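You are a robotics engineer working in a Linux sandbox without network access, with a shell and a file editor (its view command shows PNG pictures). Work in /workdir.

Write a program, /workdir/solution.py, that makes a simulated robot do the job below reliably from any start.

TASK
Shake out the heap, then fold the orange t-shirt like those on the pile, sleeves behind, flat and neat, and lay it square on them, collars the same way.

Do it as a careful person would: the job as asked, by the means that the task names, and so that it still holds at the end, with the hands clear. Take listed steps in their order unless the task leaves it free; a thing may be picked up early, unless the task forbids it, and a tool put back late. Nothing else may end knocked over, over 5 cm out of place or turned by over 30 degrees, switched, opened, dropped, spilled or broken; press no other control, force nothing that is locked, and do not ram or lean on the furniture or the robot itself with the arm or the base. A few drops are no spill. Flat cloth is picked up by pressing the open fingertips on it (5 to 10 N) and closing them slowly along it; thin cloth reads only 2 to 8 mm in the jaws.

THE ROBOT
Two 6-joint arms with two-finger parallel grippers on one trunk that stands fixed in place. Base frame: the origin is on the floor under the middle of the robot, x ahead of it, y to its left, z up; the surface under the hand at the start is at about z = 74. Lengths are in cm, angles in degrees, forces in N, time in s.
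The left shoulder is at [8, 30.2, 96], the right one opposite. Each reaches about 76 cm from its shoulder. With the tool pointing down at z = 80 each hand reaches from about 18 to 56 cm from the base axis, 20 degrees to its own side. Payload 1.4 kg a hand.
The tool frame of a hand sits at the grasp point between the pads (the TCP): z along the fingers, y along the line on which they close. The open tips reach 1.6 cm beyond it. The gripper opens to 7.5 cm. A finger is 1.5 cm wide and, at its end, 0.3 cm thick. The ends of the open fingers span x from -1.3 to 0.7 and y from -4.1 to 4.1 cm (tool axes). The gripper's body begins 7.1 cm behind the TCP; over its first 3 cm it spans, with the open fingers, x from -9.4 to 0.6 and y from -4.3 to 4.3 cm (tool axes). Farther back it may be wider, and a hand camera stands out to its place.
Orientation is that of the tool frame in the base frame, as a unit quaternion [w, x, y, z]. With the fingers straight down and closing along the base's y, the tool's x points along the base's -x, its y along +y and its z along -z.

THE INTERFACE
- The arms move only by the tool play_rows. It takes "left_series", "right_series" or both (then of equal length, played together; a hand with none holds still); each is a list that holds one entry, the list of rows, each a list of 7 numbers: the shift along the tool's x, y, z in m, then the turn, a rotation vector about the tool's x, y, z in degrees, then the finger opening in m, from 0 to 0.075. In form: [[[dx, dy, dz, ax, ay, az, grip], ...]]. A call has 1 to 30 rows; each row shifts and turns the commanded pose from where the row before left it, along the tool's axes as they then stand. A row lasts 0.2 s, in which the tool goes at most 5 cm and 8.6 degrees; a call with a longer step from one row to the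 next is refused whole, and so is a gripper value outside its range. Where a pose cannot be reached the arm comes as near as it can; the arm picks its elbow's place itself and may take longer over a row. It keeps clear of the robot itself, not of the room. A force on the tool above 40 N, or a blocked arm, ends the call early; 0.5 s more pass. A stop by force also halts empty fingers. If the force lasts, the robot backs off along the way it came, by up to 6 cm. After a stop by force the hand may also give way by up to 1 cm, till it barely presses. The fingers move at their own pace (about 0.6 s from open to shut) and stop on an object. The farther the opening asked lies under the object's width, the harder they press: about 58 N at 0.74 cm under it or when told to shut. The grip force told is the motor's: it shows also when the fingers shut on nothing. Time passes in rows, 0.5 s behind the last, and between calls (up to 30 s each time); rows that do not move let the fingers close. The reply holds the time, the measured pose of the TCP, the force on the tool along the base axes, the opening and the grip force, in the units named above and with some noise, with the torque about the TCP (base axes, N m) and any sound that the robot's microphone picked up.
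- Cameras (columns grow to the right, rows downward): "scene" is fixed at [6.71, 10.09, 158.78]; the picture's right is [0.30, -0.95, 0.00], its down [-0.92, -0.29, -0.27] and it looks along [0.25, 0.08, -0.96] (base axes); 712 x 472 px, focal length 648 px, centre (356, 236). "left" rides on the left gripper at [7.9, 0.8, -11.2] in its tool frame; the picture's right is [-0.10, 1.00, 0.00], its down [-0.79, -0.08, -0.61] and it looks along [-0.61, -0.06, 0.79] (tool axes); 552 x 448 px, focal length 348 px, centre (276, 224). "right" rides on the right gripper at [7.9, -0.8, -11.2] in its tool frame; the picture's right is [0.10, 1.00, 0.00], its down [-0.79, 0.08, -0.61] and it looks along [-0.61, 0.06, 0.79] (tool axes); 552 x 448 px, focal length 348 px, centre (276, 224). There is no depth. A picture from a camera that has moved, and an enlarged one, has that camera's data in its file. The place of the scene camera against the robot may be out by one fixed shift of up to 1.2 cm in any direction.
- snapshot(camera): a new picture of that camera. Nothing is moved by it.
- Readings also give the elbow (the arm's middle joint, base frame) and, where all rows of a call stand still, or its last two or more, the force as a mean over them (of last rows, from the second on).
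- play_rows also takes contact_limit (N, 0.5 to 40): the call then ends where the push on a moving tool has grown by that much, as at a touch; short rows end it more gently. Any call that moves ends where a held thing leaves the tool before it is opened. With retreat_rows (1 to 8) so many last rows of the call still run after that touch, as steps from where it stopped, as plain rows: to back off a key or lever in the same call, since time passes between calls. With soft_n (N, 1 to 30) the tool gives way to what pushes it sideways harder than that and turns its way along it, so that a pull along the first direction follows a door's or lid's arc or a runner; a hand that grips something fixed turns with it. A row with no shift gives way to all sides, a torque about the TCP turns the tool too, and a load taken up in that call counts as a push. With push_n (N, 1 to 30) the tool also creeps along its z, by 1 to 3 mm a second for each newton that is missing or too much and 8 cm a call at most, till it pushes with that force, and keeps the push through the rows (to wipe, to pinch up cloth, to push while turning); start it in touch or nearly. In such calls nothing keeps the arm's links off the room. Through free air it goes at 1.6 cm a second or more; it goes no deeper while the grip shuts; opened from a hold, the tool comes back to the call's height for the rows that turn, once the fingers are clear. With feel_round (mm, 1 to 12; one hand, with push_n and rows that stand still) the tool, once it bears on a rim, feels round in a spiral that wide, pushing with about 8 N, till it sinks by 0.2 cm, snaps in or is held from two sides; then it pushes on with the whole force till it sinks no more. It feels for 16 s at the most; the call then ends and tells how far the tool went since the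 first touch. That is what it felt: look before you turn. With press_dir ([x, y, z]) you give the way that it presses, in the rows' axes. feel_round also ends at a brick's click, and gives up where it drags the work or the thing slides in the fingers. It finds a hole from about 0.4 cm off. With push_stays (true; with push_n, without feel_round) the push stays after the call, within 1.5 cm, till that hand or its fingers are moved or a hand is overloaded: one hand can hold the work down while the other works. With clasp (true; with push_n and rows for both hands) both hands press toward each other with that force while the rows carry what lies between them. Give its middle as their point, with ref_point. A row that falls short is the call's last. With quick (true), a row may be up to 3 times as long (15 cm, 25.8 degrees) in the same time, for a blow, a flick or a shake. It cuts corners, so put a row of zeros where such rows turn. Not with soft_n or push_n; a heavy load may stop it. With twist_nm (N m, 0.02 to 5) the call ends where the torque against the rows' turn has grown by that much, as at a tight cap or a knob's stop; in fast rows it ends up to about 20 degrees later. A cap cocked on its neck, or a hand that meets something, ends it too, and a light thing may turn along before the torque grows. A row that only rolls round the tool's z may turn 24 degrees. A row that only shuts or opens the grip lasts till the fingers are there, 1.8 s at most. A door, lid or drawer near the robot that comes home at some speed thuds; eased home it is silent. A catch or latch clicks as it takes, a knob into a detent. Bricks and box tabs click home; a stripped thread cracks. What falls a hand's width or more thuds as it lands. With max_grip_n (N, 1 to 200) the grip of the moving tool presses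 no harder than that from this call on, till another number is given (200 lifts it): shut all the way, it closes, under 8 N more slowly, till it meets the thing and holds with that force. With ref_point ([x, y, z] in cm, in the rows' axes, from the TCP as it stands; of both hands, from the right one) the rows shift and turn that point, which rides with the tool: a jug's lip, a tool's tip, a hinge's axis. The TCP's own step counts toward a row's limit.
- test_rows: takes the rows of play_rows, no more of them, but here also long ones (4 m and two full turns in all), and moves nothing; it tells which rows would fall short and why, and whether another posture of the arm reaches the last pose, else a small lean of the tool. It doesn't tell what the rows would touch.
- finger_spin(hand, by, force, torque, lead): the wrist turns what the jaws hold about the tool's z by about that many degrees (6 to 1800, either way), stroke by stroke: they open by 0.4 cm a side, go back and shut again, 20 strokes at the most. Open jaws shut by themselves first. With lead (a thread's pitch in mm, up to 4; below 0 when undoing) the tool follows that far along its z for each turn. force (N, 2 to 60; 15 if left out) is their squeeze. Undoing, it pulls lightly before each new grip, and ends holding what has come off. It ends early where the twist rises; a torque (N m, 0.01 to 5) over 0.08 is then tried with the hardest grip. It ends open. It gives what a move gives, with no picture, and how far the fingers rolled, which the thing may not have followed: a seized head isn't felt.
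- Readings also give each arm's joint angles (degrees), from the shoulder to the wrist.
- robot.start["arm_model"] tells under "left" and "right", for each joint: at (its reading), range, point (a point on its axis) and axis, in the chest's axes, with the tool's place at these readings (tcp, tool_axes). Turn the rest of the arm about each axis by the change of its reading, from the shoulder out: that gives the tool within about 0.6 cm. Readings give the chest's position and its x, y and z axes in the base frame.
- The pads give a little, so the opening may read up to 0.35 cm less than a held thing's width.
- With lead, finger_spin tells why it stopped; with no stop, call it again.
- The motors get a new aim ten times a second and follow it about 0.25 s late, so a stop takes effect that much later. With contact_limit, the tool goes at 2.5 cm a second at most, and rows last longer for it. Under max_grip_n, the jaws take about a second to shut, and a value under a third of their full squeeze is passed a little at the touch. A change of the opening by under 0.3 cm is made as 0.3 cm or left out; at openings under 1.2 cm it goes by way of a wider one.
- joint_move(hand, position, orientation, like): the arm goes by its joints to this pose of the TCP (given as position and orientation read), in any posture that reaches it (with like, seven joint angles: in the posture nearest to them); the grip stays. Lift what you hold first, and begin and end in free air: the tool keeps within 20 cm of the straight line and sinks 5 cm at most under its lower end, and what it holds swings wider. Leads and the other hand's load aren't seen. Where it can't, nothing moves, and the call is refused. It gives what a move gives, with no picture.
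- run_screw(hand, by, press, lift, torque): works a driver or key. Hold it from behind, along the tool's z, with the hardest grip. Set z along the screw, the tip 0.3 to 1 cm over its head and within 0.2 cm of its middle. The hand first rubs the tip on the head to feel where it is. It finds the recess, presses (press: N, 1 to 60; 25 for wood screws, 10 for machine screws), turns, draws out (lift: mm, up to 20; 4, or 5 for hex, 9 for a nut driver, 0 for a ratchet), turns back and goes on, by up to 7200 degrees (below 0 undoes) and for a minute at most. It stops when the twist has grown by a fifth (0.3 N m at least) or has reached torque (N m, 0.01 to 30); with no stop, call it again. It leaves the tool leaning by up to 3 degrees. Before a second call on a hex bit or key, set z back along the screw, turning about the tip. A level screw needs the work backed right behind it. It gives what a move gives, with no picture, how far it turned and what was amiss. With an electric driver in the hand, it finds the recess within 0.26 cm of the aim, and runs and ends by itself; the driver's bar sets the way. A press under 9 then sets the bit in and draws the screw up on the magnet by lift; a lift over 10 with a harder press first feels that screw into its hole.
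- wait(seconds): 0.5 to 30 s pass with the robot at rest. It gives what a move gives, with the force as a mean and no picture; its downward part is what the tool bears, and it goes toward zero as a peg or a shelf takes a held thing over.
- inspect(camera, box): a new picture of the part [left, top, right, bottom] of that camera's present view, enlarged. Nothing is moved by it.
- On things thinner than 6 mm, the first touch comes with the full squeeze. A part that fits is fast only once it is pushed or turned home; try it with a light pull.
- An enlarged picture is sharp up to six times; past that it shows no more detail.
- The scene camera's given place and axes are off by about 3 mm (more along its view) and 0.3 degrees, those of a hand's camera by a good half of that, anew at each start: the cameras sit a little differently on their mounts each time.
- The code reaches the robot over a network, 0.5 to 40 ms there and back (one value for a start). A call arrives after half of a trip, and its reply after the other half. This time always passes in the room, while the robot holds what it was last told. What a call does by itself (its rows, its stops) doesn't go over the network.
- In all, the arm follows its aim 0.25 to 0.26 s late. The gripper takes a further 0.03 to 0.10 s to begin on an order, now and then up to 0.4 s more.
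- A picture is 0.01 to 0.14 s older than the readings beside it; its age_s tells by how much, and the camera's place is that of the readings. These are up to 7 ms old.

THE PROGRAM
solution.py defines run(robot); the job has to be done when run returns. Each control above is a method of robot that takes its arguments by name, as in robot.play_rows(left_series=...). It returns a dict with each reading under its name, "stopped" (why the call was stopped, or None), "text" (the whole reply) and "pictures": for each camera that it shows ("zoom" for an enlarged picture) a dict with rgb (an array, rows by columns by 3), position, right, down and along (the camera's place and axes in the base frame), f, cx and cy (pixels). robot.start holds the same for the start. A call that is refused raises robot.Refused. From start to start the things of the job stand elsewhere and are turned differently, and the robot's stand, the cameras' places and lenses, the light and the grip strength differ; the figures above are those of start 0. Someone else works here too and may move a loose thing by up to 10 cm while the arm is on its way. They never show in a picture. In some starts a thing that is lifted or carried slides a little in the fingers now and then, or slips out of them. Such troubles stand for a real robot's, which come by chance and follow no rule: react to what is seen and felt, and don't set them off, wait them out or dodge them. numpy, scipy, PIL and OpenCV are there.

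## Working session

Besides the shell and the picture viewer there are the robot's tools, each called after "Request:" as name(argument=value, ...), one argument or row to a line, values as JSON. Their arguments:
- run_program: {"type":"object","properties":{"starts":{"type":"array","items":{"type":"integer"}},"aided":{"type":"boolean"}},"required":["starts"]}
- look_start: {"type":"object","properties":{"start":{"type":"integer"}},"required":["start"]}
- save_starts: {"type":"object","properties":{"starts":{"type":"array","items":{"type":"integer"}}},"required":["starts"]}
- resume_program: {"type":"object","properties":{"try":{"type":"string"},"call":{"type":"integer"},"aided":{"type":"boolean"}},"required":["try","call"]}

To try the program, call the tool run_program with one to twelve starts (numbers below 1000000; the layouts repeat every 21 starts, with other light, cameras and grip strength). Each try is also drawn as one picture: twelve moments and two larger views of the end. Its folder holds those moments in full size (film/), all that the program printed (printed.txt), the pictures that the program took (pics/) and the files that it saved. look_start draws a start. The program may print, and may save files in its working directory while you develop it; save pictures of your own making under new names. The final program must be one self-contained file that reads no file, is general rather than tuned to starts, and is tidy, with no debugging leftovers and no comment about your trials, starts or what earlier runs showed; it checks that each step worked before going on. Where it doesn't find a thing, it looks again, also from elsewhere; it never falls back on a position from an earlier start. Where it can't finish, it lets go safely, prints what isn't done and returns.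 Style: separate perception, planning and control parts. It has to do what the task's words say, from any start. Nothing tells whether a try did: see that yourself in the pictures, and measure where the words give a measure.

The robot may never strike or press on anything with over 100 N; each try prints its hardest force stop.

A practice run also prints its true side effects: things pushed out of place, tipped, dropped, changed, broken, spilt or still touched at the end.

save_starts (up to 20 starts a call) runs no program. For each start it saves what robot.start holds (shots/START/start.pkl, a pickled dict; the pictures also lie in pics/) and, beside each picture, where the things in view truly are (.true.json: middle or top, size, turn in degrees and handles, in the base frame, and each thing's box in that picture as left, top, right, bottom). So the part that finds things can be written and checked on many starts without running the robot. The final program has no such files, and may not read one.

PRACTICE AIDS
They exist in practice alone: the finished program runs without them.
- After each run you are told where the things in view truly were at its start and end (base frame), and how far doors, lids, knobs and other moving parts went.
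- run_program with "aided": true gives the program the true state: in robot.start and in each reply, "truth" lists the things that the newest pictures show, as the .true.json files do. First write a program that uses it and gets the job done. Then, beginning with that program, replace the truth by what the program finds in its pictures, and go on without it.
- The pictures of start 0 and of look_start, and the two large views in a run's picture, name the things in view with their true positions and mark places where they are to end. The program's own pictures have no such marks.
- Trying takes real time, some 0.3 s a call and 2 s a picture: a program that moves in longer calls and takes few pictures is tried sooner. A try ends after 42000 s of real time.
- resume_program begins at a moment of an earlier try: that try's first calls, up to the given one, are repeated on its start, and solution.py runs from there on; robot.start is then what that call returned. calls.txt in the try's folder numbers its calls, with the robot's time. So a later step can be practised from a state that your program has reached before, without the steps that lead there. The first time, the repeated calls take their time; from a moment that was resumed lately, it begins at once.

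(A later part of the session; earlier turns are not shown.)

View /workdir/tmp/m.png

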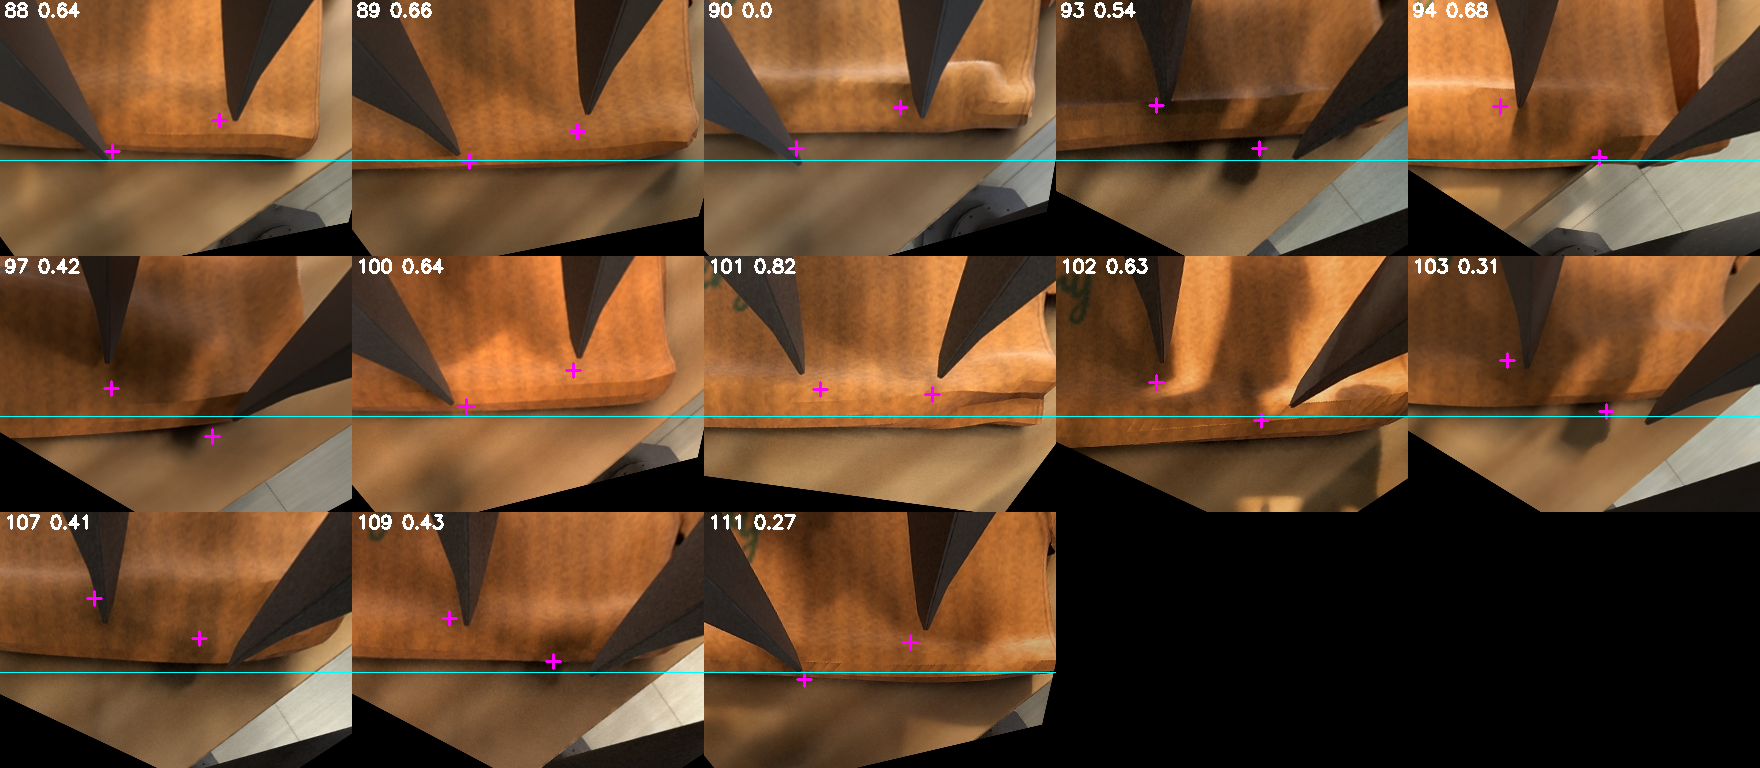

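```bash
cd /workdir; cat src/f_task.py
```

```text
# ------------------------------------------------------------------ the job

TIME_ALLOWED = 1500.0  # after this the shirt is not shaken out anew
TIME_FOR_A_GO = 400.0
MIDDLE = 16.0  # the y along which the shirt is spread out
BENCH = Place(vec(37, 35.5), -38.0)  # where it lies between its two folds
DOT_TO_FOLD = 14.8
DOT_ON_PILE = vec(-2.6, 0.0)
LAY_SKEW = 2.5  # how far the shirt lands turned to the left of where it is aimed
GATHER = 0.8  # how far the jaws draw the shirt's middle toward them
PACKET_TOP = PILE_TOP + 3.0
SIDE_LINE = {LEFT: 1.0, RIGHT: 26.0}  # how far from the cross fold each hand holds the side fold
# Ways of the hands, as (distance along the lay, height[, forward tilt[, turn]]).
WHIP = [(45.5, 143.5), (34.5, 144.5), (30.5, 149.5), (42.5, 146.5), (53.5, 137.5), (66.5, 135.5), (61.5, 145), (62.5, 143),
        (62.5, 128.5), (57, 117), (48.5, 106), (40, 96)]
CROSS_LAY = [(37.5, 108.5), (30, 103.5), (2, 81, 15), (-1, 77.3, 25)]
SIDE_LAY_STARTS = [(-10, 127), (-10, 124), (-7, 124), (-4, 124), (-1, 123)]
SIDE_DRAG = [(6, 108), (27.2, 104.5, 0, -11), (14, 106, 0, -3)]
SIDE_LAY = [(-11.3, 86, 20), (-14.3, 82.2, 30)]


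class Job:
    def __init__(self, robot):
        self.arms = Arms(robot)
        self.eyes = Eyes(robot, self.arms)
        self.pile = self.home = self.edge = None
        self.pile_moved, self.on_pile, self.top_dot = False, False, DOT_ON_PILE

    # ---- looking and pinching

    def park(self, sides=SIDES):
        goals = {side: parked(side) for side in sides if norm(self.arms.command[side][0] - parked(side)[0]) > 1}
        if goals:
            self.arms.travel(goals, 0.045)
        for side in sides:
            self.arms.anchor(side)

    def doubts(self, outline, place, size):
        """The parts of an outline's rim, on a rectangle of the table, beyond which the cloth may go on unseen."""
        rim = outline.rim[~outline.by_table]
        rim = rim[(place.outside(rim, size) < 0) & (rim[:, 0] > self.edge + 2.5) & (rim[:, 1] < TABLE_LEFT)
                  & (self.pile.outside(rim, BOARD_SIZE) > 5)]
        return rim if len(rim) * CELL > 3 else rim[:0]

    def survey(self, place, size, sides=SIDES, height=TABLE + 0.6):
        """The shirt's outline; these free hands look at what the fixed camera misses of it on a rectangle."""
        self.park(sides)
        views, spots = self.eyes.look("scene"), place.grid(size, 10)
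        spots = spots[(spots[:, 0] > self.edge + 1) & (spots[:, 1] < TABLE_LEFT)]
        for side in sides:
            try:
                outline = Outline(views, self.pile, height)
                if not len(self.doubts(outline, place, size)):
                    return outline
            except Trouble:
                pass
            closer = self.eyes.look_at(side, spots, unseen(views, spots))
            error = hand_error(closer[0], views, place.origin, 34)
            note("aligned", side, *error)
            views = views + [view.moved(*error) for view in closer]
        return Outline(views, self.pile, height)

    def find_print(self, views, near, height, side):
        """The disc on a shirt's chest: as these views show it, else as this hand sees it from just above."""
        dot = find_dot(views, near, height)
        return find_dot(self.eyes.look_down(side, at_height(near, height)), near, height) if dot is None else dot

    def pinch(self, pinches, views, opening=0.045):
        """Pinch places found in these views, each hand steered by its own camera; a miss is tried again, deeper inside."""
        self.park([side for side in SIDES if side not in pinches and not self.arms.holds(side)])
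        for _ in range(2):
            pinches = {side: pinch._replace(spot=np.maximum(pinch.spot, (self.edge + 1.5, -np.inf))) for side, pinch in pinches.items()}
            poses, steered = plan_pinches(pinches, self.arms.command, self.pile), {}
            self.arms.hover(poses, opening)
            for side, pinch in pinches.items():
                _, shift = hand_error(self.eyes.glance(side), views, pinch.spot, 13)
                note("hover", side, pinch, shift)
                steered[side] = pinch._replace(spot=pinch.spot - shift * min(1, 2.5 / (norm(shift) + 1e-6)), yaw=yaw_of(poses[side][1]))
            self.arms.press_and_close(plan_pinches(steered, self.arms.command, self.pile))
            pinches = {side: pinch._replace(spot=pinch.spot + pinch.deeper, height=pinch.height - 0.3)
                       for side, pinch in pinches.items() if not self.arms.holds(side)}
            if not pinches:
                return
            self.arms.let_go(pinches)
        raise Trouble("the fingers caught no cloth")

    # ---- the pile

    def fit_pile(self, guess):
        """Look over the pile, and again from elsewhere as long as it isn't seen well; gives its place and the views."""
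        self.park()
        views = self.eyes.look("scene")
        self.edge = self.edge or near_edge(views)
        searched = [guess or Place(shoulder(RIGHT)[:2] + 40 * towards(heading), 0.0) for heading in (-5, -55, 40)]
        place = searched.pop(0)
        for look in range(6):
            spots = place.grid(FOLDED_SIZE + 4, 7)
            views += self.eyes.look_at(RIGHT, spots, unseen(views, spots))
            pile, quality = find_pile(views, guess, search=not guess or look > 0)
            note("pile", pile, quality)
            if quality > 0.5 - 0.025 * look:
                return pile, views
            place = pile if quality > 0.25 and look % 2 == 0 or not searched else searched.pop(0)
        raise Trouble("the pile was not found")

    def find_top_dot(self, pile, views):
        """The disc on the pile's top shirt; a hand's view from afar is too rough for this."""
        return self.find_print([view for view in views if view.hand is None], pile.spot(*DOT_ON_PILE),
                               PACKET_TOP if self.on_pile else PILE_TOP, RIGHT)

    def locate_pile(self, guess):
        """Find the pile's heading by its rim and its exact place by the disc on top."""
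        self.pile, views = self.fit_pile(guess)
        dot = self.find_top_dot(self.pile, views)
        note("top dot", None if dot is None else self.pile.local(dot))
        if dot is not None and norm(self.pile.local(dot) - self.top_dot) < 4.5:
            self.pile = Place(dot, self.pile.heading).moved(*-self.top_dot)

    def move_pile(self, misfit, bench=None):
        """Slide the pile about as long as that makes its place fit better; gives the misfit that is left."""
        idle = 0
        for _ in range(5):
            before, push = self.pile, plan_push(self.pile, misfit, bench)
            if push is None or idle > 1:
                break
            expected = Place(*after_push(before.origin, before.heading, push))
            note("push", push, expected, misfit(*expected))
            try:
                self.arms.push_pile(before, push)
            except Trouble as trouble:
                note("TROUBLE push", trouble)
                expected = before
            self.locate_pile(expected)
            idle += norm(self.pile.origin - before.origin) < 0.2 * norm(expected.origin - before.origin) + 0.4
        return misfit(*self.pile)

    def restore_pile(self):
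        """Slide the pile back to where it stood."""
        if self.pile_moved:
            self.locate_pile(self.pile)
            self.move_pile(lambda origin, heading: (norm(origin - self.home.origin) / 1.1) ** 2
                           + (wrap(heading - self.home.heading) / 7) ** 2)
            self.pile_moved = norm(self.pile.origin - self.home.origin) > 3.5

    def clear_pile(self):
        """Take a badly laid shirt off the pile."""
        if self.on_pile:
            self.park()
            self.on_pile, self.top_dot = False, DOT_ON_PILE
            self.pinch({LEFT: Pinch(self.pile.spot(-10, 4), 4 * self.pile.axes[0], self.pile.heading + 90, height=PILE_TOP)},
                       self.eyes.look("scene"))
            self.arms.carry(way(LEFT, at_height(self.pile.spot(-10, 8), 125)))
            self.put_down()

    # ---- shaking out

    def take_tips(self, outline, tips):
        """Pinch the cloth just inside a point of its rim, with each hand named."""
        inward = {side: outline.inward(tip) for side, tip in tips.items()}
        self.pinch({side: Pinch(tip + 2.2 * inward[side], 1.8 * inward[side], bearing(inward[side])) for side, tip in tips.items()},
                   outline.views)

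    def pick_up(self):
        """Take the shirt by its rim, wherever that is within easy reach; gives the hand that holds it."""
        self.park()
        try:
            outline = Outline(self.eyes.look("scene"), self.pile, TABLE + 1.5)
        except Trouble:
            outline = self.survey(Place(vec(48, MIDDLE), 0.0), (50, 64), height=TABLE + 1.5)
        costs = {side: np.maximum(radius_of(side, outline.rim) - 48, 0) + 2 * np.maximum(self.edge + 11 - outline.rim[:, 0], 0)
                 + 3 * np.maximum(8 - self.pile.outside(outline.rim, BOARD_SIZE), 0) + 0.1 * norm(outline.rim - vec(38, 0))
                 + 5 * ~outline.by_table + 3 * (side == LEFT) for side in SIDES}
        side = min(SIDES, key=lambda side: costs[side].min())
        self.take_tips(outline, {side: outline.rim[costs[side].argmin()]})
        return side

    def leave_to(self, keeper):
        """Leave the shirt to one hand, and take the other away."""
        other = OTHER[keeper]
        if self.arms.holds(other):
            self.arms.carry({**way(keeper, vec(36, 10 + 8 * SIGN[keeper], 112)), **way(other, vec(38, 10 + 22 * SIGN[other], 104))}, speed=6)
        self.arms.let_go([other])
        self.park([other])

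    def shake(self, side):
        """Shake the shirt out as it hangs from one hand."""
        top = vec(36, 10 - 4 * SIGN[side], 146)
        self.arms.carry(way(side, self.arms.command[side][0] + 15 * UP, top), speed=8)
        self.arms.whip(way(side, top - 9 * UP, top, top - 9 * UP, top, top))

    def take_tail(self, holder, length):
        """Shake the shirt, trail it over the table and take its lowest point with the other hand."""
        taker, trail = OTHER[holder], Place(vec(max(35, self.edge + 13), 8), 78 * SIGN[holder])
        self.shake(holder)
        for _ in range(3):
            reach = min(40, length - 18)
            self.arms.carry(way(holder, at_height(trail.spot(-12), min(146, TABLE + length + 12)),
                                at_height(trail.spot(reach), TABLE + max(15, length - reach - 6))), speed=6)
            outline = self.survey(trail.moved(-12), (30, 26), [taker])
            tip = outline.tip(-trail.axes[0])
            note("tail", tip)
            if radius_of(taker, tip) < PINCH_REACH - 2 and self.pile.outside(tip, BOARD_SIZE) > 4:
                return self.take_tips(outline, {taker: tip})
            length = np.clip(length - trail.local(tip)[0], 35, 90)
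        raise Trouble("the shirt's end did not come within reach")

    def hang(self):
        """Lift the shirt between the hands and stretch it; gives its ridge."""
        place, ridge = Place(vec(32, MIDDLE), 0.0), Ridge(np.clip(self.arms.span() - 3, 32, 58) / 2)
        self.arms.carry(ridge.way(place, [(3, 112), (0, 138)]), speed=6)
        return self.arms.tauten(ridge, place, 138)

    def lay_away(self, ridge, middle):
        """Lay the hanging shirt down with its lowest edge toward the robot, still holding it; gives how it hung."""
        place, ridge = Place(vec(max(31, self.edge + 9), middle), 0.0), ridge.wider(-0.8)
        far, depth = 69 - place.origin[0], np.interp(2 * ridge.half, (45, 60, 70, 75), (66, 58, 51, 46))
        for allowed in (13, 21):
            self.arms.carry(ridge.way(place, [(-1, min(146, TABLE + depth + 9))]), rest=3)
            self.arms.carry(ridge.way(place, [(1, TABLE + depth), (far - 3, TABLE + max(10, depth - 0.9 * (far - 4))), (far, 84)]))
            try:
                outline = Outline(self.eyes.look("scene"), self.pile)
                landed = place.local(outline.tip(vec(-1, 0)))[0]
            except Trouble:
                landed = 28
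            note("landed", landed)
            if -7 < landed < allowed:
                return Drape(outline, place.spot(depth), self.arms.span())
            depth = np.clip(depth - landed + 2, 24, 66)
        raise Trouble("the shirt's lower edge did not come within reach")

    def take_hem(self, drape):
        """Let go of the laid shirt's shoulders and pinch both ends of its hem."""
        self.arms.let_go()
        outline = self.survey(Place(drape.spot(vec(4, 0)), 0.0), (24, 62))
        corners = outline.hem()
        if not corners:
            raise Trouble("the hem does not lie straight")
        place = Place(np.mean(corners, 0), bearing(corners[0] - corners[1]) - 90)
        self.pinch({side: Pinch(corner + vec(2.0, -1.5 * SIGN[side]) @ place.axes, vec(1.4, -1.4 * SIGN[side]) @ place.axes,
                                place.heading + 90, 40, place.heading) for side, corner in zip(SIDES, corners)}, outline.views)

    def take_sleeve(self, drape, side):
        """Let go of the laid shirt with this hand and pinch the tip of its sleeve."""
        spot, root = drape.spot(SLEEVE_TIPS[side] - [(0, 0), (1, 5 * SIGN[side])])
        self.arms.let_go([side])
        outline = self.survey(Place(spot, 0.0), (14, 14), [side])
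        self.take_tips(outline, {side: outline.tip(unit(spot - root), spot)})

    def move_on(self, ridge, middle):
        """Lay the shirt down and take its hem if it hung by the shoulders, else a sleeve; gives the hands that did, if any."""
        for relaid in (False, True):
            drape = self.lay_away(ridge, middle)
            if drape.by_shoulders:
                self.take_hem(drape)
                return SIDES
            side = next_sleeve(drape)
            if side is None:
                return ()
            shift = shift_for_pinch(side, drape.spot(SLEEVE_TIPS[side]), self.pile)
            note("sleeve", side, drape.spot(SLEEVE_TIPS[side]), shift)
            if abs(shift) < 3 or relaid:
                self.take_sleeve(drape, side)
                return (side,)
            middle += shift + 2 * np.sign(shift)

    def find_hem(self):
        """Shake the shirt out, go on to both sleeves and from there to both ends of the hem; gives that ridge."""
        failures, grips = 0, [(LEFT,)]
        while self.arms.clock() < TIME_ALLOWED:
            holders = self.arms.holders()
            try:
                if not holders:
                    first = self.pick_up()
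                    self.take_tail(first, 60)
                    self.leave_to(OTHER[first])
                elif len(holders) == 1:
                    self.take_tail(holders[0], 76)
                    grips = [(OTHER[holders[0]],)]
                else:
                    ridge, newest = self.hang(), grips[-1]
                    if newest == SIDES and -10 < 2 * ridge.half - HEM_WIDTH < 1.5:
                        return ridge
                    promising = newest != SIDES and 2 * ridge.half > HEM_WIDTH and len(grips) < 5
                    # At first a sleeve tends to lie far to the right, by the pile.
                    grips.append(self.move_on(ridge, MIDDLE + 8 * (len(grips) == 1)) if promising else ())
                    if not grips[-1]:
                        self.leave_to(newest[0])
                failures = 0
            except Trouble as trouble:
                note("TROUBLE hem", trouble)
                failures, holders = failures + 1, self.arms.holders()
                if failures > 5:
                    break
                self.leave_to(holders[0]) if holders and failures < 2 else self.put_down()
        raise Trouble("the hem was not found")

    def fling(self, ridge):
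        """Whip the shirt out by its hem and let it land flat, collar away; gives the place of its hem."""
        place, hem = Place(vec(0, MIDDLE), 0.0), max(24, self.edge + 1)
        self.arms.carry(ridge.wider(0.6).way(place, [(57.5, 147)]), rest=3)
        self.arms.whip(ridge.wider(0.6).way(place, WHIP))
        self.arms.carry(ridge.way(place, [(hem + 3, 80), (hem, 77.3)]), speed=3.5)
        self.arms.let_go()
        return place.moved(hem - 1.5)

    def spread(self):
        """Get the shirt to lie flat and face up; gives the line along which to fold it across, its width and the views."""
        for _ in range(6):
            ridge = self.find_hem()
            try:
                place = self.fling(ridge)
                outline = self.survey(place.moved(26), (52, 54))
                body, width = outline.body(place)
                dot = self.find_print(outline.views, body.spot(44), TABLE + 0.4, LEFT)
                note("spread", body, width, None if dot is None else body.local(dot))
                if width and dot is not None and (np.abs(body.local(dot) - (HEM_TO_DOT, 0)) < (3, 4.5)).all():
                    # Shade beside the shirt can pass for cloth; the print tells on which side.
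                    (u, v), spare = body.local(dot), max(0, width - HEM_WIDTH - 0.8) / 2
                    return body.moved(u - DOT_TO_FOLD, np.clip(v, -spare, spare)), width - 2 * spare, outline.views
                # The left hand ends up with the corner that it starts from, so the right one turns the shirt over.
                sign = -1 if dot is None else 1
                self.take_tips(outline, {LEFT: outline.tip(unit(vec(-1, sign)), place.spot(0, ridge.half * sign))})
            except Trouble as trouble:
                note("TROUBLE spread", trouble)
                self.put_down()
        raise Trouble("the shirt would not lie flat")

    # ---- folding

    def fold_across(self, line, width, views):
        """Lift the shirt by its side seams on this line, and lay it on the bench with its lower half underneath."""
        self.pinch({side: Pinch(line.spot(0, (width / 2 - 2.2) * sign), -1.3 * sign * line.axes[1], line.heading, 30, line.heading + 80)
                    for side, sign in SIGN.items()}, views)
        ridge = self.arms.ridge(line.heading)
        taut = ridge.wider(2.8 + 0.6 * max(0, HEM_WIDTH - width))
        note("ridge", ridge)
        self.arms.carry(ridge.wider(-1).way(line, [(0, 84), (2, 104)]))
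        self.arms.carry(ridge.wider(-1).way(BENCH, [(26, 116)]))
        self.arms.carry(taut.way(BENCH, [(39, 112)]), speed=2.5, rest=2)
        self.arms.carry(taut.way(BENCH, CROSS_LAY), speed=3.5)
        self.arms.let_go()

    def locate_top(self):
        """If the shirt lies well on the bench: its frame at the middle of the fold, how much too long it is, and the views."""
        outline = self.survey(BENCH.moved(14, -4), (44, 44))
        fold, length, right, left = outline.top_half(BENCH)
        dot = self.find_print(outline.views, fold.spot(DOT_TO_FOLD), TABLE + 0.8, LEFT)
        if dot is None:
            raise Trouble("the print does not show on the folded shirt")
        heading = knit_heading(outline.views[0], Place(dot, fold.heading), TABLE + 0.8) or fold.heading
        u, v = fold.local(dot)
        note("half", fold, length, right - v, left - v, heading, u, v)
        longer = u - FOLDED_SIZE[0] / 2 - DOT_ON_PILE[0]
        if (abs(longer) > 2.4 or abs(length - FOLDED_SIZE[0]) > 4 or abs(heading - fold.heading) > 6
                or min(v - right, left - v) < FOLDED_SIZE[1] / 2 + 3):
            raise Trouble("the fold across is not neat")
        return Place(dot, heading).moved(-u), longer, outline.views

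    def take_side_line(self, top, views):
        """Pinch all layers at both ends of the line along which the right side is to be folded, and lift them."""
        side_line = -FOLDED_SIZE[1] / 2
        # Beyond the right hand the fold follows its jaws, so they point a little toward the collar.
        self.pinch({side: Pinch(top.spot(SIDE_LINE[side], side_line), SIGN[side] * top.axes[0], top.heading + closing, slack, top.heading)
                    for side, closing, slack in ((LEFT, 90, 25), (RIGHT, 100, 8))}, views, opening=0.07)
        line = top.moved(np.mean([*SIDE_LINE.values()]), side_line, 90)
        ridge = self.arms.ridge(line.heading)
        note("ridge", ridge)
        self.arms.carry(ridge.wider(-0.5).way(line, [(0, 84), (4, 100), (6, 124)]), speed=3.5)
        return ridge

    def lay_error(self):
        """How far the laid shirt is shifted and turned on the pile, if the fixed camera shows its print."""
        views, wanted = self.eyes.look("scene"), self.pile.spot(*self.top_dot)
        dot = find_dot(views, wanted, PACKET_TOP)
        if dot is None:
            return np.zeros(3)
        heading = knit_heading(views[0], Place(dot, self.pile.heading), PACKET_TOP) or self.pile.heading
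        return vec(*self.pile.local(dot) - self.top_dot, heading - self.pile.heading - LAY_SKEW / 2)

    def lay_on_pile(self, top, longer, views):
        """Lay the shirt on the pile, to the left and back, so that both sides end up behind it; lay it anew till it is square."""
        ridge = self.take_side_line(top, views)
        aim = self.pile.moved(np.mean([*SIDE_LINE.values()]) - (FOLDED_SIZE[0] + longer) / 2, 0, -LAY_SKEW)
        self.arms.carry(ridge.way(aim.moved(angle=90), [(6, 127)]), speed=3.5)
        taut = ridge.wider(3.5)
        self.on_pile, self.top_dot = True, DOT_ON_PILE + (longer / 2, -GATHER)
        # A fold that is laid again comes out wider, so the shirt is then dragged less far.
        for tries_left, short in ((2, 0.0), (1, 1.3), (0, 1.8)):
            place = aim.moved(angle=90)
            self.arms.carry(taut.way(place, [taut.within_reach(place, SIDE_LAY_STARTS)]), speed=2.5, rest=3)
            self.arms.carry(taut.way(place, [(u - short, *rest) for u, *rest in SIDE_DRAG] + SIDE_LAY), speed=2.5)
            error = self.lay_error()
            note("laid", error)
            if not tries_left or (np.abs(error) < (1.6, 1.7, 5.5)).all():
                break
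            aim = aim.moved(*-vec(0.8, 0.6, 0.5) * np.clip(error, (-4, -4, -10), (4, 4, 10)))
            self.arms.carry(ridge.wider(2).way(place, [SIDE_LAY[0], (3, 104), (2, 122)]), speed=4)
        self.arms.let_go()

    def check_packet(self, slack):
        """Make sure that the shirt lies square on the pile, print up, with nothing hanging over."""
        self.park()
        fixed, spots = self.eyes.look("scene"), self.pile.grid(FOLDED_SIZE + 6, 7)
        closer = self.eyes.look_at(RIGHT, spots, unseen(fixed, spots))
        dot, wanted = self.find_top_dot(self.pile, fixed), self.top_dot
        self.top_dot = vec(np.inf, 0) if dot is None else self.pile.local(dot)
        faults = vec(*np.abs(self.top_dot - wanted), overhang(fixed, self.pile), overhang(closer, fit_pile(closer, self.pile)))
        note("packet", self.top_dot - wanted, faults[2:])
        if (faults > vec(2.2, 2.0, 2.7, 5.0) + slack).any():
            raise Trouble("the shirt does not lie square on the pile")

    def put_down(self):
        """Lay whatever the hands hold in the middle of the table, and let it go."""
        holders, place = self.arms.holders(), Place(vec(44, MIDDLE + 10), 0.0)
        try:
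            if len(holders) == 1:
                self.leave_to(holders[0])
            if holders:
                self.on_pile, self.top_dot = False, DOT_ON_PILE
                ways = Ridge(13).way(place, [(0, 132), (0, 86)])
                self.arms.carry({side: ways[side] for side in holders})
        finally:
            self.arms.let_go()
            self.park()

    def fold(self, slack):
        """One go at folding the shirt and laying it on the pile; the slack widens what passes as square."""
        if self.pile is None:
            self.pile, _ = self.fit_pile(None)
        self.put_down()
        self.clear_pile()
        self.restore_pile()
        self.fold_across(*self.spread())
        top, _, _ = self.locate_top()
        self.locate_pile(self.pile)
        self.home, self.pile_moved = self.home or self.pile, True
        if self.move_pile(lambda origin, heading: lay_strain(origin, heading, top), top) > 20:
            raise Trouble("the pile could not be brought within reach of both hands")
        self.lay_on_pile(*self.locate_top())
        self.check_packet(slack)

    def tidy_up(self):
        """Leave the pile where it stood and the hands empty and clear."""
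        for step in (self.put_down, self.restore_pile, self.restore_pile, self.park):
            try:
                step()
            except Trouble as trouble:
                print("While tidying up:", trouble)
        if self.pile_moved:
            print("Not done: the pile is not back in its place")


def run(robot):
    job, done = Job(robot), False
    for slack in (0.0, 0.3, 0.6, 0.8, 1.0):
        try:
            job.fold(slack)
            done = True
        except Trouble as trouble:
            print("This go failed:", trouble)
            note("TROUBLE job", trouble)
        if done or job.arms.clock() > TIME_ALLOWED - TIME_FOR_A_GO:
            break
    if not done:
        print("Not done: the shirt does not lie neatly folded on the pile")
    job.tidy_up()
```

```bash
cd /workdir; cat src/d_planning.py
```

```text
# ------------------------------------------------------------------ planning

OPEN = 0.075
PUSH_HEIGHT = TABLE + 0.2
SLIDING_RADIUS = 20.0
PINCH_REACH = 57.5
HAND_CAMERA = {side: (vec(7.9, 0.8 * sign, -11.2), np.array([[-0.1 * sign, 1, 0], [-0.79, -0.08 * sign, -0.61],
                                                             [-0.61, -0.06 * sign, 0.79]])) for side, sign in SIGN.items()}
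SHUT_TIP = np.array([[x, y, TIP] for x in (0.7, -1.3) for y in (0.3, -0.3)])
FINGER_FLANKS = np.array([[x, y, -3.0] for x in (0.7, -2.3) for y in (1.8, -1.8)])

Pinch = namedtuple("Pinch", "spot deeper closing slack yaw height", defaults=(90.0, None, TABLE))
Pinch.__doc__ = "Where to pinch, the shift for a second try, the line to close along and its leeway, and the tool's preferred yaw."


class Path:
    """A way for one hand, built piece by piece; the n-th pieces of two hands' paths are played together."""

    PARTS = np.linspace(0, 1, 17)[1:, None]

    def __init__(self, side, point, frame, grip):
        self.side = side
        self.points, self.frames, self.grips, self.rows = point[None], frame[None], vec(grip), vec(0)

    @property
    def end(self):
        return self.points[-1]

    def _extend(self, points, frames, grip, rows):
        count = len(self.PARTS)
        self.points, self.frames = np.concatenate([self.points, points]), np.concatenate([self.frames, frames])
        self.grips = np.append(self.grips, np.full(count, self.grips[-1] if grip is None else grip))
        self.rows = np.append(self.rows, np.full(count, rows / count))
        return self

    def line(self, point, frame=None, grip=None, rows=0, fit=True):
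        """Go straight, in at least this many rows; with fit, the tool is turned where the arm's limits call for it."""
        start, point = self.frames[-1], np.asarray(point, float)
        frame = start if frame is None else frame
        spin = Rotation.from_matrix(start.T @ (fit_frame(self.side, point, frame) if fit else frame)).as_rotvec()
        points = self.end + self.PARTS * (point - self.end)
        frames = start @ Rotation.from_rotvec(self.PARTS * spin).as_matrix()
        return self._extend(points, fit_frames(self.side, points, frames) if fit else frames, grip, rows)

    def swing(self, point, frame, grip=None):
        """Go by turning each joint evenly, no lower than the lower end."""
        first, _ = solve_arm(self.side, self.end, self.frames[-1])
        last, _ = solve_arm(self.side, point, fit_frame(self.side, point, frame))
        chain, frames = arm_chain(self.side, first + self.PARTS * (last - first))
        points = chain[:, -1] + (1 - self.PARTS) * (self.end - arm_chain(self.side, first)[0][-1])
        points[:, 2] = np.maximum(points[:, 2], min(self.end[2], point[2]))
        return self._extend(points, fit_frames(self.side, points, frames), grip, 0)

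    def rise(self, height, fit=False):
        return self.line(self.end + max(0, height - self.end[2]) * UP, fit=fit)

    def stay(self, rows, grip=None):
        """Hold still; while the fingers move the hand creeps up, as rows at rest would wait for them."""
        return self.line(self.end + (0 if grip is None else 0.15 * rows) * UP, None, grip, rows, False)


def sample_paths(paths, speed, turn_rate):
    """Cut paths into rows of at most this length and turn: for each hand a list of (point, frame, grip)."""
    effort = np.zeros(max(len(path.points) for path in paths))
    for path in paths:
        steps = np.max([norm(np.diff(path.points, axis=0)) / speed, path.rows[1:],
                        angle_between(path.frames[1:], path.frames[:-1]) / turn_rate], 0)
        effort[1:len(steps) + 1] = np.maximum(effort[1:len(steps) + 1], steps)
    clock = np.cumsum(effort + 1e-6)
    ticks = np.linspace(clock[0], clock[-1], max(1, int(np.ceil(clock[-1] - 0.02))) + 1)[1:]
    poses = {}
    for path in paths:
        index = np.minimum(np.interp(ticks, clock, np.arange(len(clock))), len(path.points) - 1)
        low = np.minimum(index.astype(int), len(path.points) - 2)
        part = (index - low)[:, None]
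        spin = Rotation.from_matrix(np.swapaxes(path.frames[low], 1, 2) @ path.frames[low + 1]).as_rotvec()
        poses[path.side] = list(zip(path.points[low] + part * (path.points[low + 1] - path.points[low]),
                                    path.frames[low] @ Rotation.from_rotvec(part * spin).as_matrix(),
                                    path.grips[np.round(index).astype(int)]))
    return poses


def leaning(side, point):
    """The most upright tool frame that reaches a point."""
    tilt = np.arange(-25, 125, 2.5)
    frames = tool_frame(heading_of(side, point), 90 - tilt)
    short = np.maximum(2 - margins(side, np.tile(point, (len(tilt), 1)), frames).min(-1), 0)
    return frames[(np.abs(tilt) + 30 * short).argmin()]


def parked(side):
    """A pose that leaves the scene camera's view of the table free."""
    point = at_height(shoulder(side)[:2] + 26 * towards(62 * SIGN[side]), 100)
    return point, leaning(side, point)


def way(side, *points):
    """Poses for one hand through these points, its tool as upright as it can be."""
    return {side: [(point, leaning(side, point)) for point in points]}


class Ridge(namedtuple("Ridge", "half twists", defaults=((0.0, 0.0),))):
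    """The line of cloth between the hands: half its length, and each tool's yaw against the way that it faces."""

    def wider(self, by):
        return self._replace(half=self.half + by / 2)

    def options(self, side, point, heading, tilt, before):
        """Poses at a point, tilted forward about this far, in which the hand is clear of the cloth that hangs from it."""
        forward, outward, twist = (grid.ravel() for grid in np.meshgrid(np.arange(-60, 131, 5), np.arange(-48, 49, 8), (-20, 0, 20)))
        frames = turn(1, -forward) @ turn(0, SIGN[side] * outward) @ tool_frame(self.twists[SIDES.index(side)] + twist, 90)
        hull = np.delete(HAND_HULL, (1, 2), 0)
        u, v, z = np.moveaxis(in_tool(np.zeros(3), frames, hull[:, :3]), -1, 0)
        fouling = 0.7 - (np.sqrt(u ** 2 + np.maximum(SIGN[side] * v, 0) ** 2 + np.maximum(z, 0) ** 2) - hull[:, 3]).min(-1)
        frames = turn(2, heading) @ frames
        points = point - TIP * (frames[:, :, 2] + UP)
        cost = (np.hypot(forward - tilt, outward) + 0.2 * np.maximum(outward - 8, 0) + 0.6 * np.abs(twist) + 10 * np.maximum(fouling, 0)
                + 30 * np.maximum(2 - margins(side, points, frames).min(-1), 0))
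        if before:
            cost += 0.01 * angle_between(frames, before[-1][1]) ** 2
        best = cost.argsort()[:30]
        return points[best], frames[best], cost[best]

    def way(self, place, steps):
        """Poses for both hands through steps (u, height[, forward tilt[, turn]]) along a place's axis."""
        poses = {side: [] for side in SIDES}
        for step in steps:
            u, height, tilt, angle = (*step, 0.0, 0.0)[:4]
            line = place.moved(u, 0, angle)
            chosen, _ = apart({side: self.options(side, at_height(line.spot(0, sign * self.half), height), line.heading, tilt, poses[side])
                               for side, sign in SIGN.items()})
            for side in SIDES:
                poses[side].append(chosen[side])
        return poses

    def within_reach(self, place, steps):
        """The first of these steps that both arms reach with ease, else the last."""
        return next((step for step in steps if all(margins(side, *poses[0]).min() > 1 for side, poses in self.way(place, [step]).items())),
                    steps[-1])


def apart(options, lifted=()):
    """The cheapest pair of the hands' (points, frames, costs) that keeps the arms apart, also with some hands lifted; and their gap."""
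    (left, left_frames, left_cost), (right, right_frames, right_cost) = options[LEFT], options[RIGHT]
    gap = np.min([clearance((left[:, None] + lift * (LEFT in lifted) * UP, left_frames[:, None]),
                            (right[None] + lift * (RIGHT in lifted) * UP, right_frames[None])) for lift in {0, 8 * bool(lifted)}], 0)
    cost = left_cost[:, None] + right_cost + 30 * np.maximum(0, 3.5 - gap)
    i, j = np.unravel_index(cost.argmin(), cost.shape)
    return {LEFT: (left[i], left_frames[i]), RIGHT: (right[j], right_frames[j])}, gap[i, j]


def viewpoint(side, spots, wanted, other):
    """The pose from which the hand's camera sees most of these spots, above all the wanted ones, steeply and without glare."""
    weights = 1 / len(spots) + 1.5 * wanted / (wanted.sum() + 2)
    radius, swing, height, tilt, twist = (grid.ravel() for grid in np.meshgrid(
        np.arange(22, 50, 5), np.arange(-45, 46, 11.25), (97, 103, 109), (-8, 0, 10, 20, 30), np.arange(-100, 101, 25)))
    heading = heading_of(side, np.average(spots, 0, weights)) + swing
    points = shoulder(side) * vec(1, 1, 0) + np.column_stack([(radius * towards(heading)).T, height])
    frames = turn(2, heading) @ turn(1, -tilt) @ tool_frame(twist, 90)
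    good = reachable(side, points, frames)
    points, frames, twist = points[good], frames[good], twist[good]
    mount, axes = HAND_CAMERA[side]
    rays = at_height(spots, TABLE + 2) - in_tool(points, frames, mount[None])
    right, down, along = np.moveaxis(rays @ frames @ axes.T, -1, 0)
    right, down = np.abs(right) / np.maximum(along, 0.1), down / np.maximum(along, 0.1)
    free = (right < 0.7) & (down > -0.56) & (down < 0.28) & (right > 0.08 + 0.6 * (down + 0.17))
    score = np.average(free * ramp(-unit(rays)[..., 2], 0.5, 0.8) * (1 - 0.6 * glare(rays)), 1, weights) - 0.0005 * np.abs(twist)
    best = score.argsort()[::-1][:200]
    poses = {side: (points[best], frames[best]), OTHER[side]: other[:2]}
    best = best[(clearance(poses[LEFT], poses[RIGHT]) > 5).argmax()]
    return points[best], frames[best]


def pressed(side, point, frame):
    """The pose to command for the fingertips to press on cloth; near the shoulder, friction adds more to the push."""
    return braced(side, point, frame, -np.interp(radius_of(side, point), (25, 40), (4.5, 7))[..., None] * UP)


def pinch_options(side, pinch, pile):
    """Poses with the open fingertips pressed down round the spot, and what each costs; the best come first."""
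    heading = heading_of(side, pinch.spot)
    yaw, pitch = (grid.ravel() for grid in np.meshgrid(heading + np.arange(-115, 116, 10), np.arange(45, 121, 7.5)))
    twist = np.abs(wrap(2 * (yaw - pinch.closing - 90)) / 2)
    frames = tool_frame(yaw, pitch)
    points = at_height(pinch.spot, pinch.height) - TIP * frames[:, :, 2]
    good = (reachable(side, points - UP, frames) & reachable(side, points + 5 * UP, frames) & (twist <= pinch.slack + 20)
            & (plate_gap(*pressed(side, points, frames)) > 0.9))
    hull, radius = in_tool(points, frames, HAND_HULL[:, :3]), HAND_HULL[:, 3]
    on_pile = np.clip(np.minimum(radius - pile.outside(hull, FOLDED_SIZE), radius + PILE_TOP - hull[..., 2]), 0, 4).max(-1)
    cost = (twist * min(1, 30 / pinch.slack) + 4 * np.maximum(twist - pinch.slack - 5, 0) + 0.6 * np.abs(pitch - 90)
            + 0.1 * np.abs(wrap(yaw - heading)) + 8 * on_pile)
    if pinch.yaw is not None:
        cost += np.maximum(0, np.abs(wrap(yaw - pinch.yaw)) - 20)
    best = [k for k in cost.argsort() if good[k]][:60]
    if not best or radius_of(side, pinch.spot) > PINCH_REACH + 3:
        raise Trouble("the cloth lies out of reach")
    return points[best], frames[best], cost[best]


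def plan_pinches(pinches, resting, pile):
    """Poses for one or two pinches at once that keep the arms apart; a hand without one stays at its resting pose."""
    options = {side: pinch_options(side, pinches[side], pile) if side in pinches
               else (resting[side][0][None], resting[side][1][None], vec(0)) for side in SIDES}
    chosen, gap = apart(options, pinches)
    if gap < 1:
        raise Trouble("the arms would meet")
    return {side: chosen[side] for side in pinches}


def next_sleeve(drape):
    """The hand that should now move on to the sleeve of its side, as the other has a good hold; None if neither should."""
    costs = {}
    for side, tip in SLEEVE_TIPS.items():
        kept = drape.held[OTHER[side]]
        cost = min(norm(kept - SLEEVE_TIPS[OTHER[side]]), *(15 + 0.2 * norm(kept - end) for end in HEM_ENDS.values()))
        if cost < 24 and norm(kept - tip) > 20 and drape.spot(tip)[0] < 56 and drape.lies_free(tip):
            costs[side] = cost
    return min(costs, key=costs.get, default=None)


def shift_for_pinch(side, spot, pile):
    """How far to the left a spot has to be moved to lie within the hand's reach and clear of the pile."""
    shifts = np.arange(-20.0, 13)
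    spots = spot + shifts[:, None] * (0, 1)
    lack = np.maximum(radius_of(side, spots) - PINCH_REACH + 3.5, 7 - pile.outside(spots, BOARD_SIZE))
    return shifts[(np.abs(shifts) + 5 * np.maximum(lack, 0)).argmin()]


def after_push(origin, heading, push):
    """Where pushes (place on the edge, inward normal and travel, in the pile's axes) take a pile that slides evenly."""
    spot, normal, travel = push[..., :2], push[..., 2:4], push[..., 4]
    lever = spot[..., 0] * normal[..., 1] - spot[..., 1] * normal[..., 0]
    shift = travel / (1 + (lever / SLIDING_RADIUS) ** 2)
    angle = np.degrees(shift * lever / SLIDING_RADIUS ** 2)
    return origin + (shift * np.sinc(angle / 360))[..., None] * turned(normal, heading + angle / 2), heading + angle


def push_cost(origin, heading, push, bench):
    """How awkward these pushes are for the right arm; while the shirt is on the bench, also those that will undo them."""
    cost = 3 + 0.08 * push[..., 4]
    for part in (0, 1):
        centre, angle = after_push(origin, heading, push * (1, 1, 1, 1, part))
        for back in (0, 1) if bench else (0,):
            normal = turned(push[..., 2:4], angle) * (1 - 2 * back)
            spot = centre + turned(push[..., :2] + back * BOARD_SIZE * push[..., 2:4], angle) - 4 * (part == back) * normal
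            outward = (unit(spot - shoulder(RIGHT)[:2]) * normal).sum(-1)
            radius = radius_of(RIGHT, spot)
            excess = np.max([radius - np.interp(outward, (-0.8, -0.1), (54, 58)), 19 - radius, 21 - spot[..., 0]], 0)
            if bench and not back:
                excess = np.maximum(excess, -2 * bench.moved(18).outside(spot, (46, 78)))
            cost = cost + 0.5 * np.maximum(excess, 0) ** 2
    return cost


def lay_strain(origin, heading, bench):
    """How far the arms would have to overreach to lay the shirt on a pile at these places, or it would shove the shirt."""
    def spot(u, v):
        return origin + turned(vec(u, v), heading)

    near_right = spot(-17, -14.3)
    shove = np.max([np.min(((33, 27) + bench.local(spot(u, BOARD_SIZE[1] / 2)) * (-1, 1)), -1) for u in range(-19, 20, 6)], 0)
    excess = np.stack([radius_of(LEFT, near_right) - np.interp(heading, (-35, -10), (61.5, 59.5)), 24 - near_right[..., 0],
                       radius_of(RIGHT, spot(7, 25)) - 72, radius_of(RIGHT, spot(-17, 18)) - 53, shove])
    return (np.maximum(excess, 0) ** 2).sum(0) / 3


def plan_push(pile, misfit, bench):
    """The first of up to three pushes that lower the misfit of the pile's place most cheaply; None if none pays."""
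    pushes = np.array([[*((BOARD_SIZE / 2 - 4) * part * np.abs(normal[::-1]) - BOARD_SIZE / 2 * normal), *normal, travel]
                       for normal in np.array([(1, 0), (-1, 0), (0, 1), (0, -1)]) for part in np.linspace(-1, 1, 9)
                       for travel in (3.5, *range(5, 36, 2))])
    origin, heading, spent, first = pile.origin[None], vec(pile.heading), vec(0), None
    least, best = misfit(origin, heading)[0], None
    for _ in range(3):
        spent = (spent[:, None] + push_cost(origin[:, None], heading[:, None], pushes, bench)).ravel()
        origin, heading = after_push(origin[:, None], heading[:, None], pushes)
        origin, heading = origin.reshape(-1, 2), heading.ravel()
        first = np.arange(len(pushes)) if first is None else np.repeat(first, len(pushes))
        left_over = misfit(origin, heading)
        if (spent + left_over).min() < least:
            least, best = (spent + left_over).min(), pushes[first[(spent + left_over).argmin()]]
        keep = (spent + 0.5 * np.sqrt(left_over)).argsort()[:150]
        origin, heading, spent, first = origin[keep], heading[keep], spent[keep], first[keep]
    return best


def push_poses(pile, push):
    """Steadily turning poses in which the shut fingertips lead along a push, low on the board's edge."""
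    yaw, ahead, across = (grid.ravel() for grid in np.meshgrid(np.arange(-180, 180, 10), *[np.arange(-48, 49, 6)] * 2))
    frames = turn(1, ahead) @ turn(0, across) @ tool_frame(yaw, 90)
    lean = np.degrees(np.arccos(-frames[:, 2, 2]))
    corners, flanks = (in_tool(np.zeros(3), frames, outline) for outline in (SHUT_TIP, FINGER_FLANKS))
    total, steps = None, []
    for part in np.linspace(0, 1, 2 + int(push[4] / 4)):
        place = Place(*after_push(pile.origin, pile.heading, push * (1, 1, 1, 1, part)))
        inward = at_height(push[2:4] @ place.axes, 0)
        lead = np.exp(6 * corners @ inward)
        touch = (corners * lead[..., None]).sum(1) / lead.sum(1)[:, None]
        below = touch[:, 2] - corners[..., 2].min(1)
        points = at_height(place.spot(*push[:2]), PUSH_HEIGHT) - touch + below[:, None] * UP
        room = np.min([margins(RIGHT, points + 2 * inward, frames).min(-1),
                       *(margins(RIGHT, points - 4 * inward + lift * UP, frames)[:, :-1].min(-1) + 2 for lift in (-4, 5))], 0)
        cost = (0.1 * lean + 10 * below + 15 * np.maximum((flanks @ inward).max(-1) - touch @ inward + 0.6, 0)
                + 6 * np.maximum(3 - room, 0))
        keep = cost.argsort()[:300]
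        cost, before = cost[keep], None
        if steps:
            ways = total + 0.04 * angle_between(frames[keep][:, None], steps[-1][1]) ** 2
            cost, before = cost + ways.min(1), ways.argmin(1)
        total = cost
        steps.append((points[keep], frames[keep], inward, before))
    note("push cost", total.min() / len(steps))
    k, chosen = total.argmin(), []
    for points, frames, inward, before in steps[::-1]:
        chosen.insert(0, (points[k], frames[k], inward))
        k = before[k] if before is not None else k
    return chosen
```

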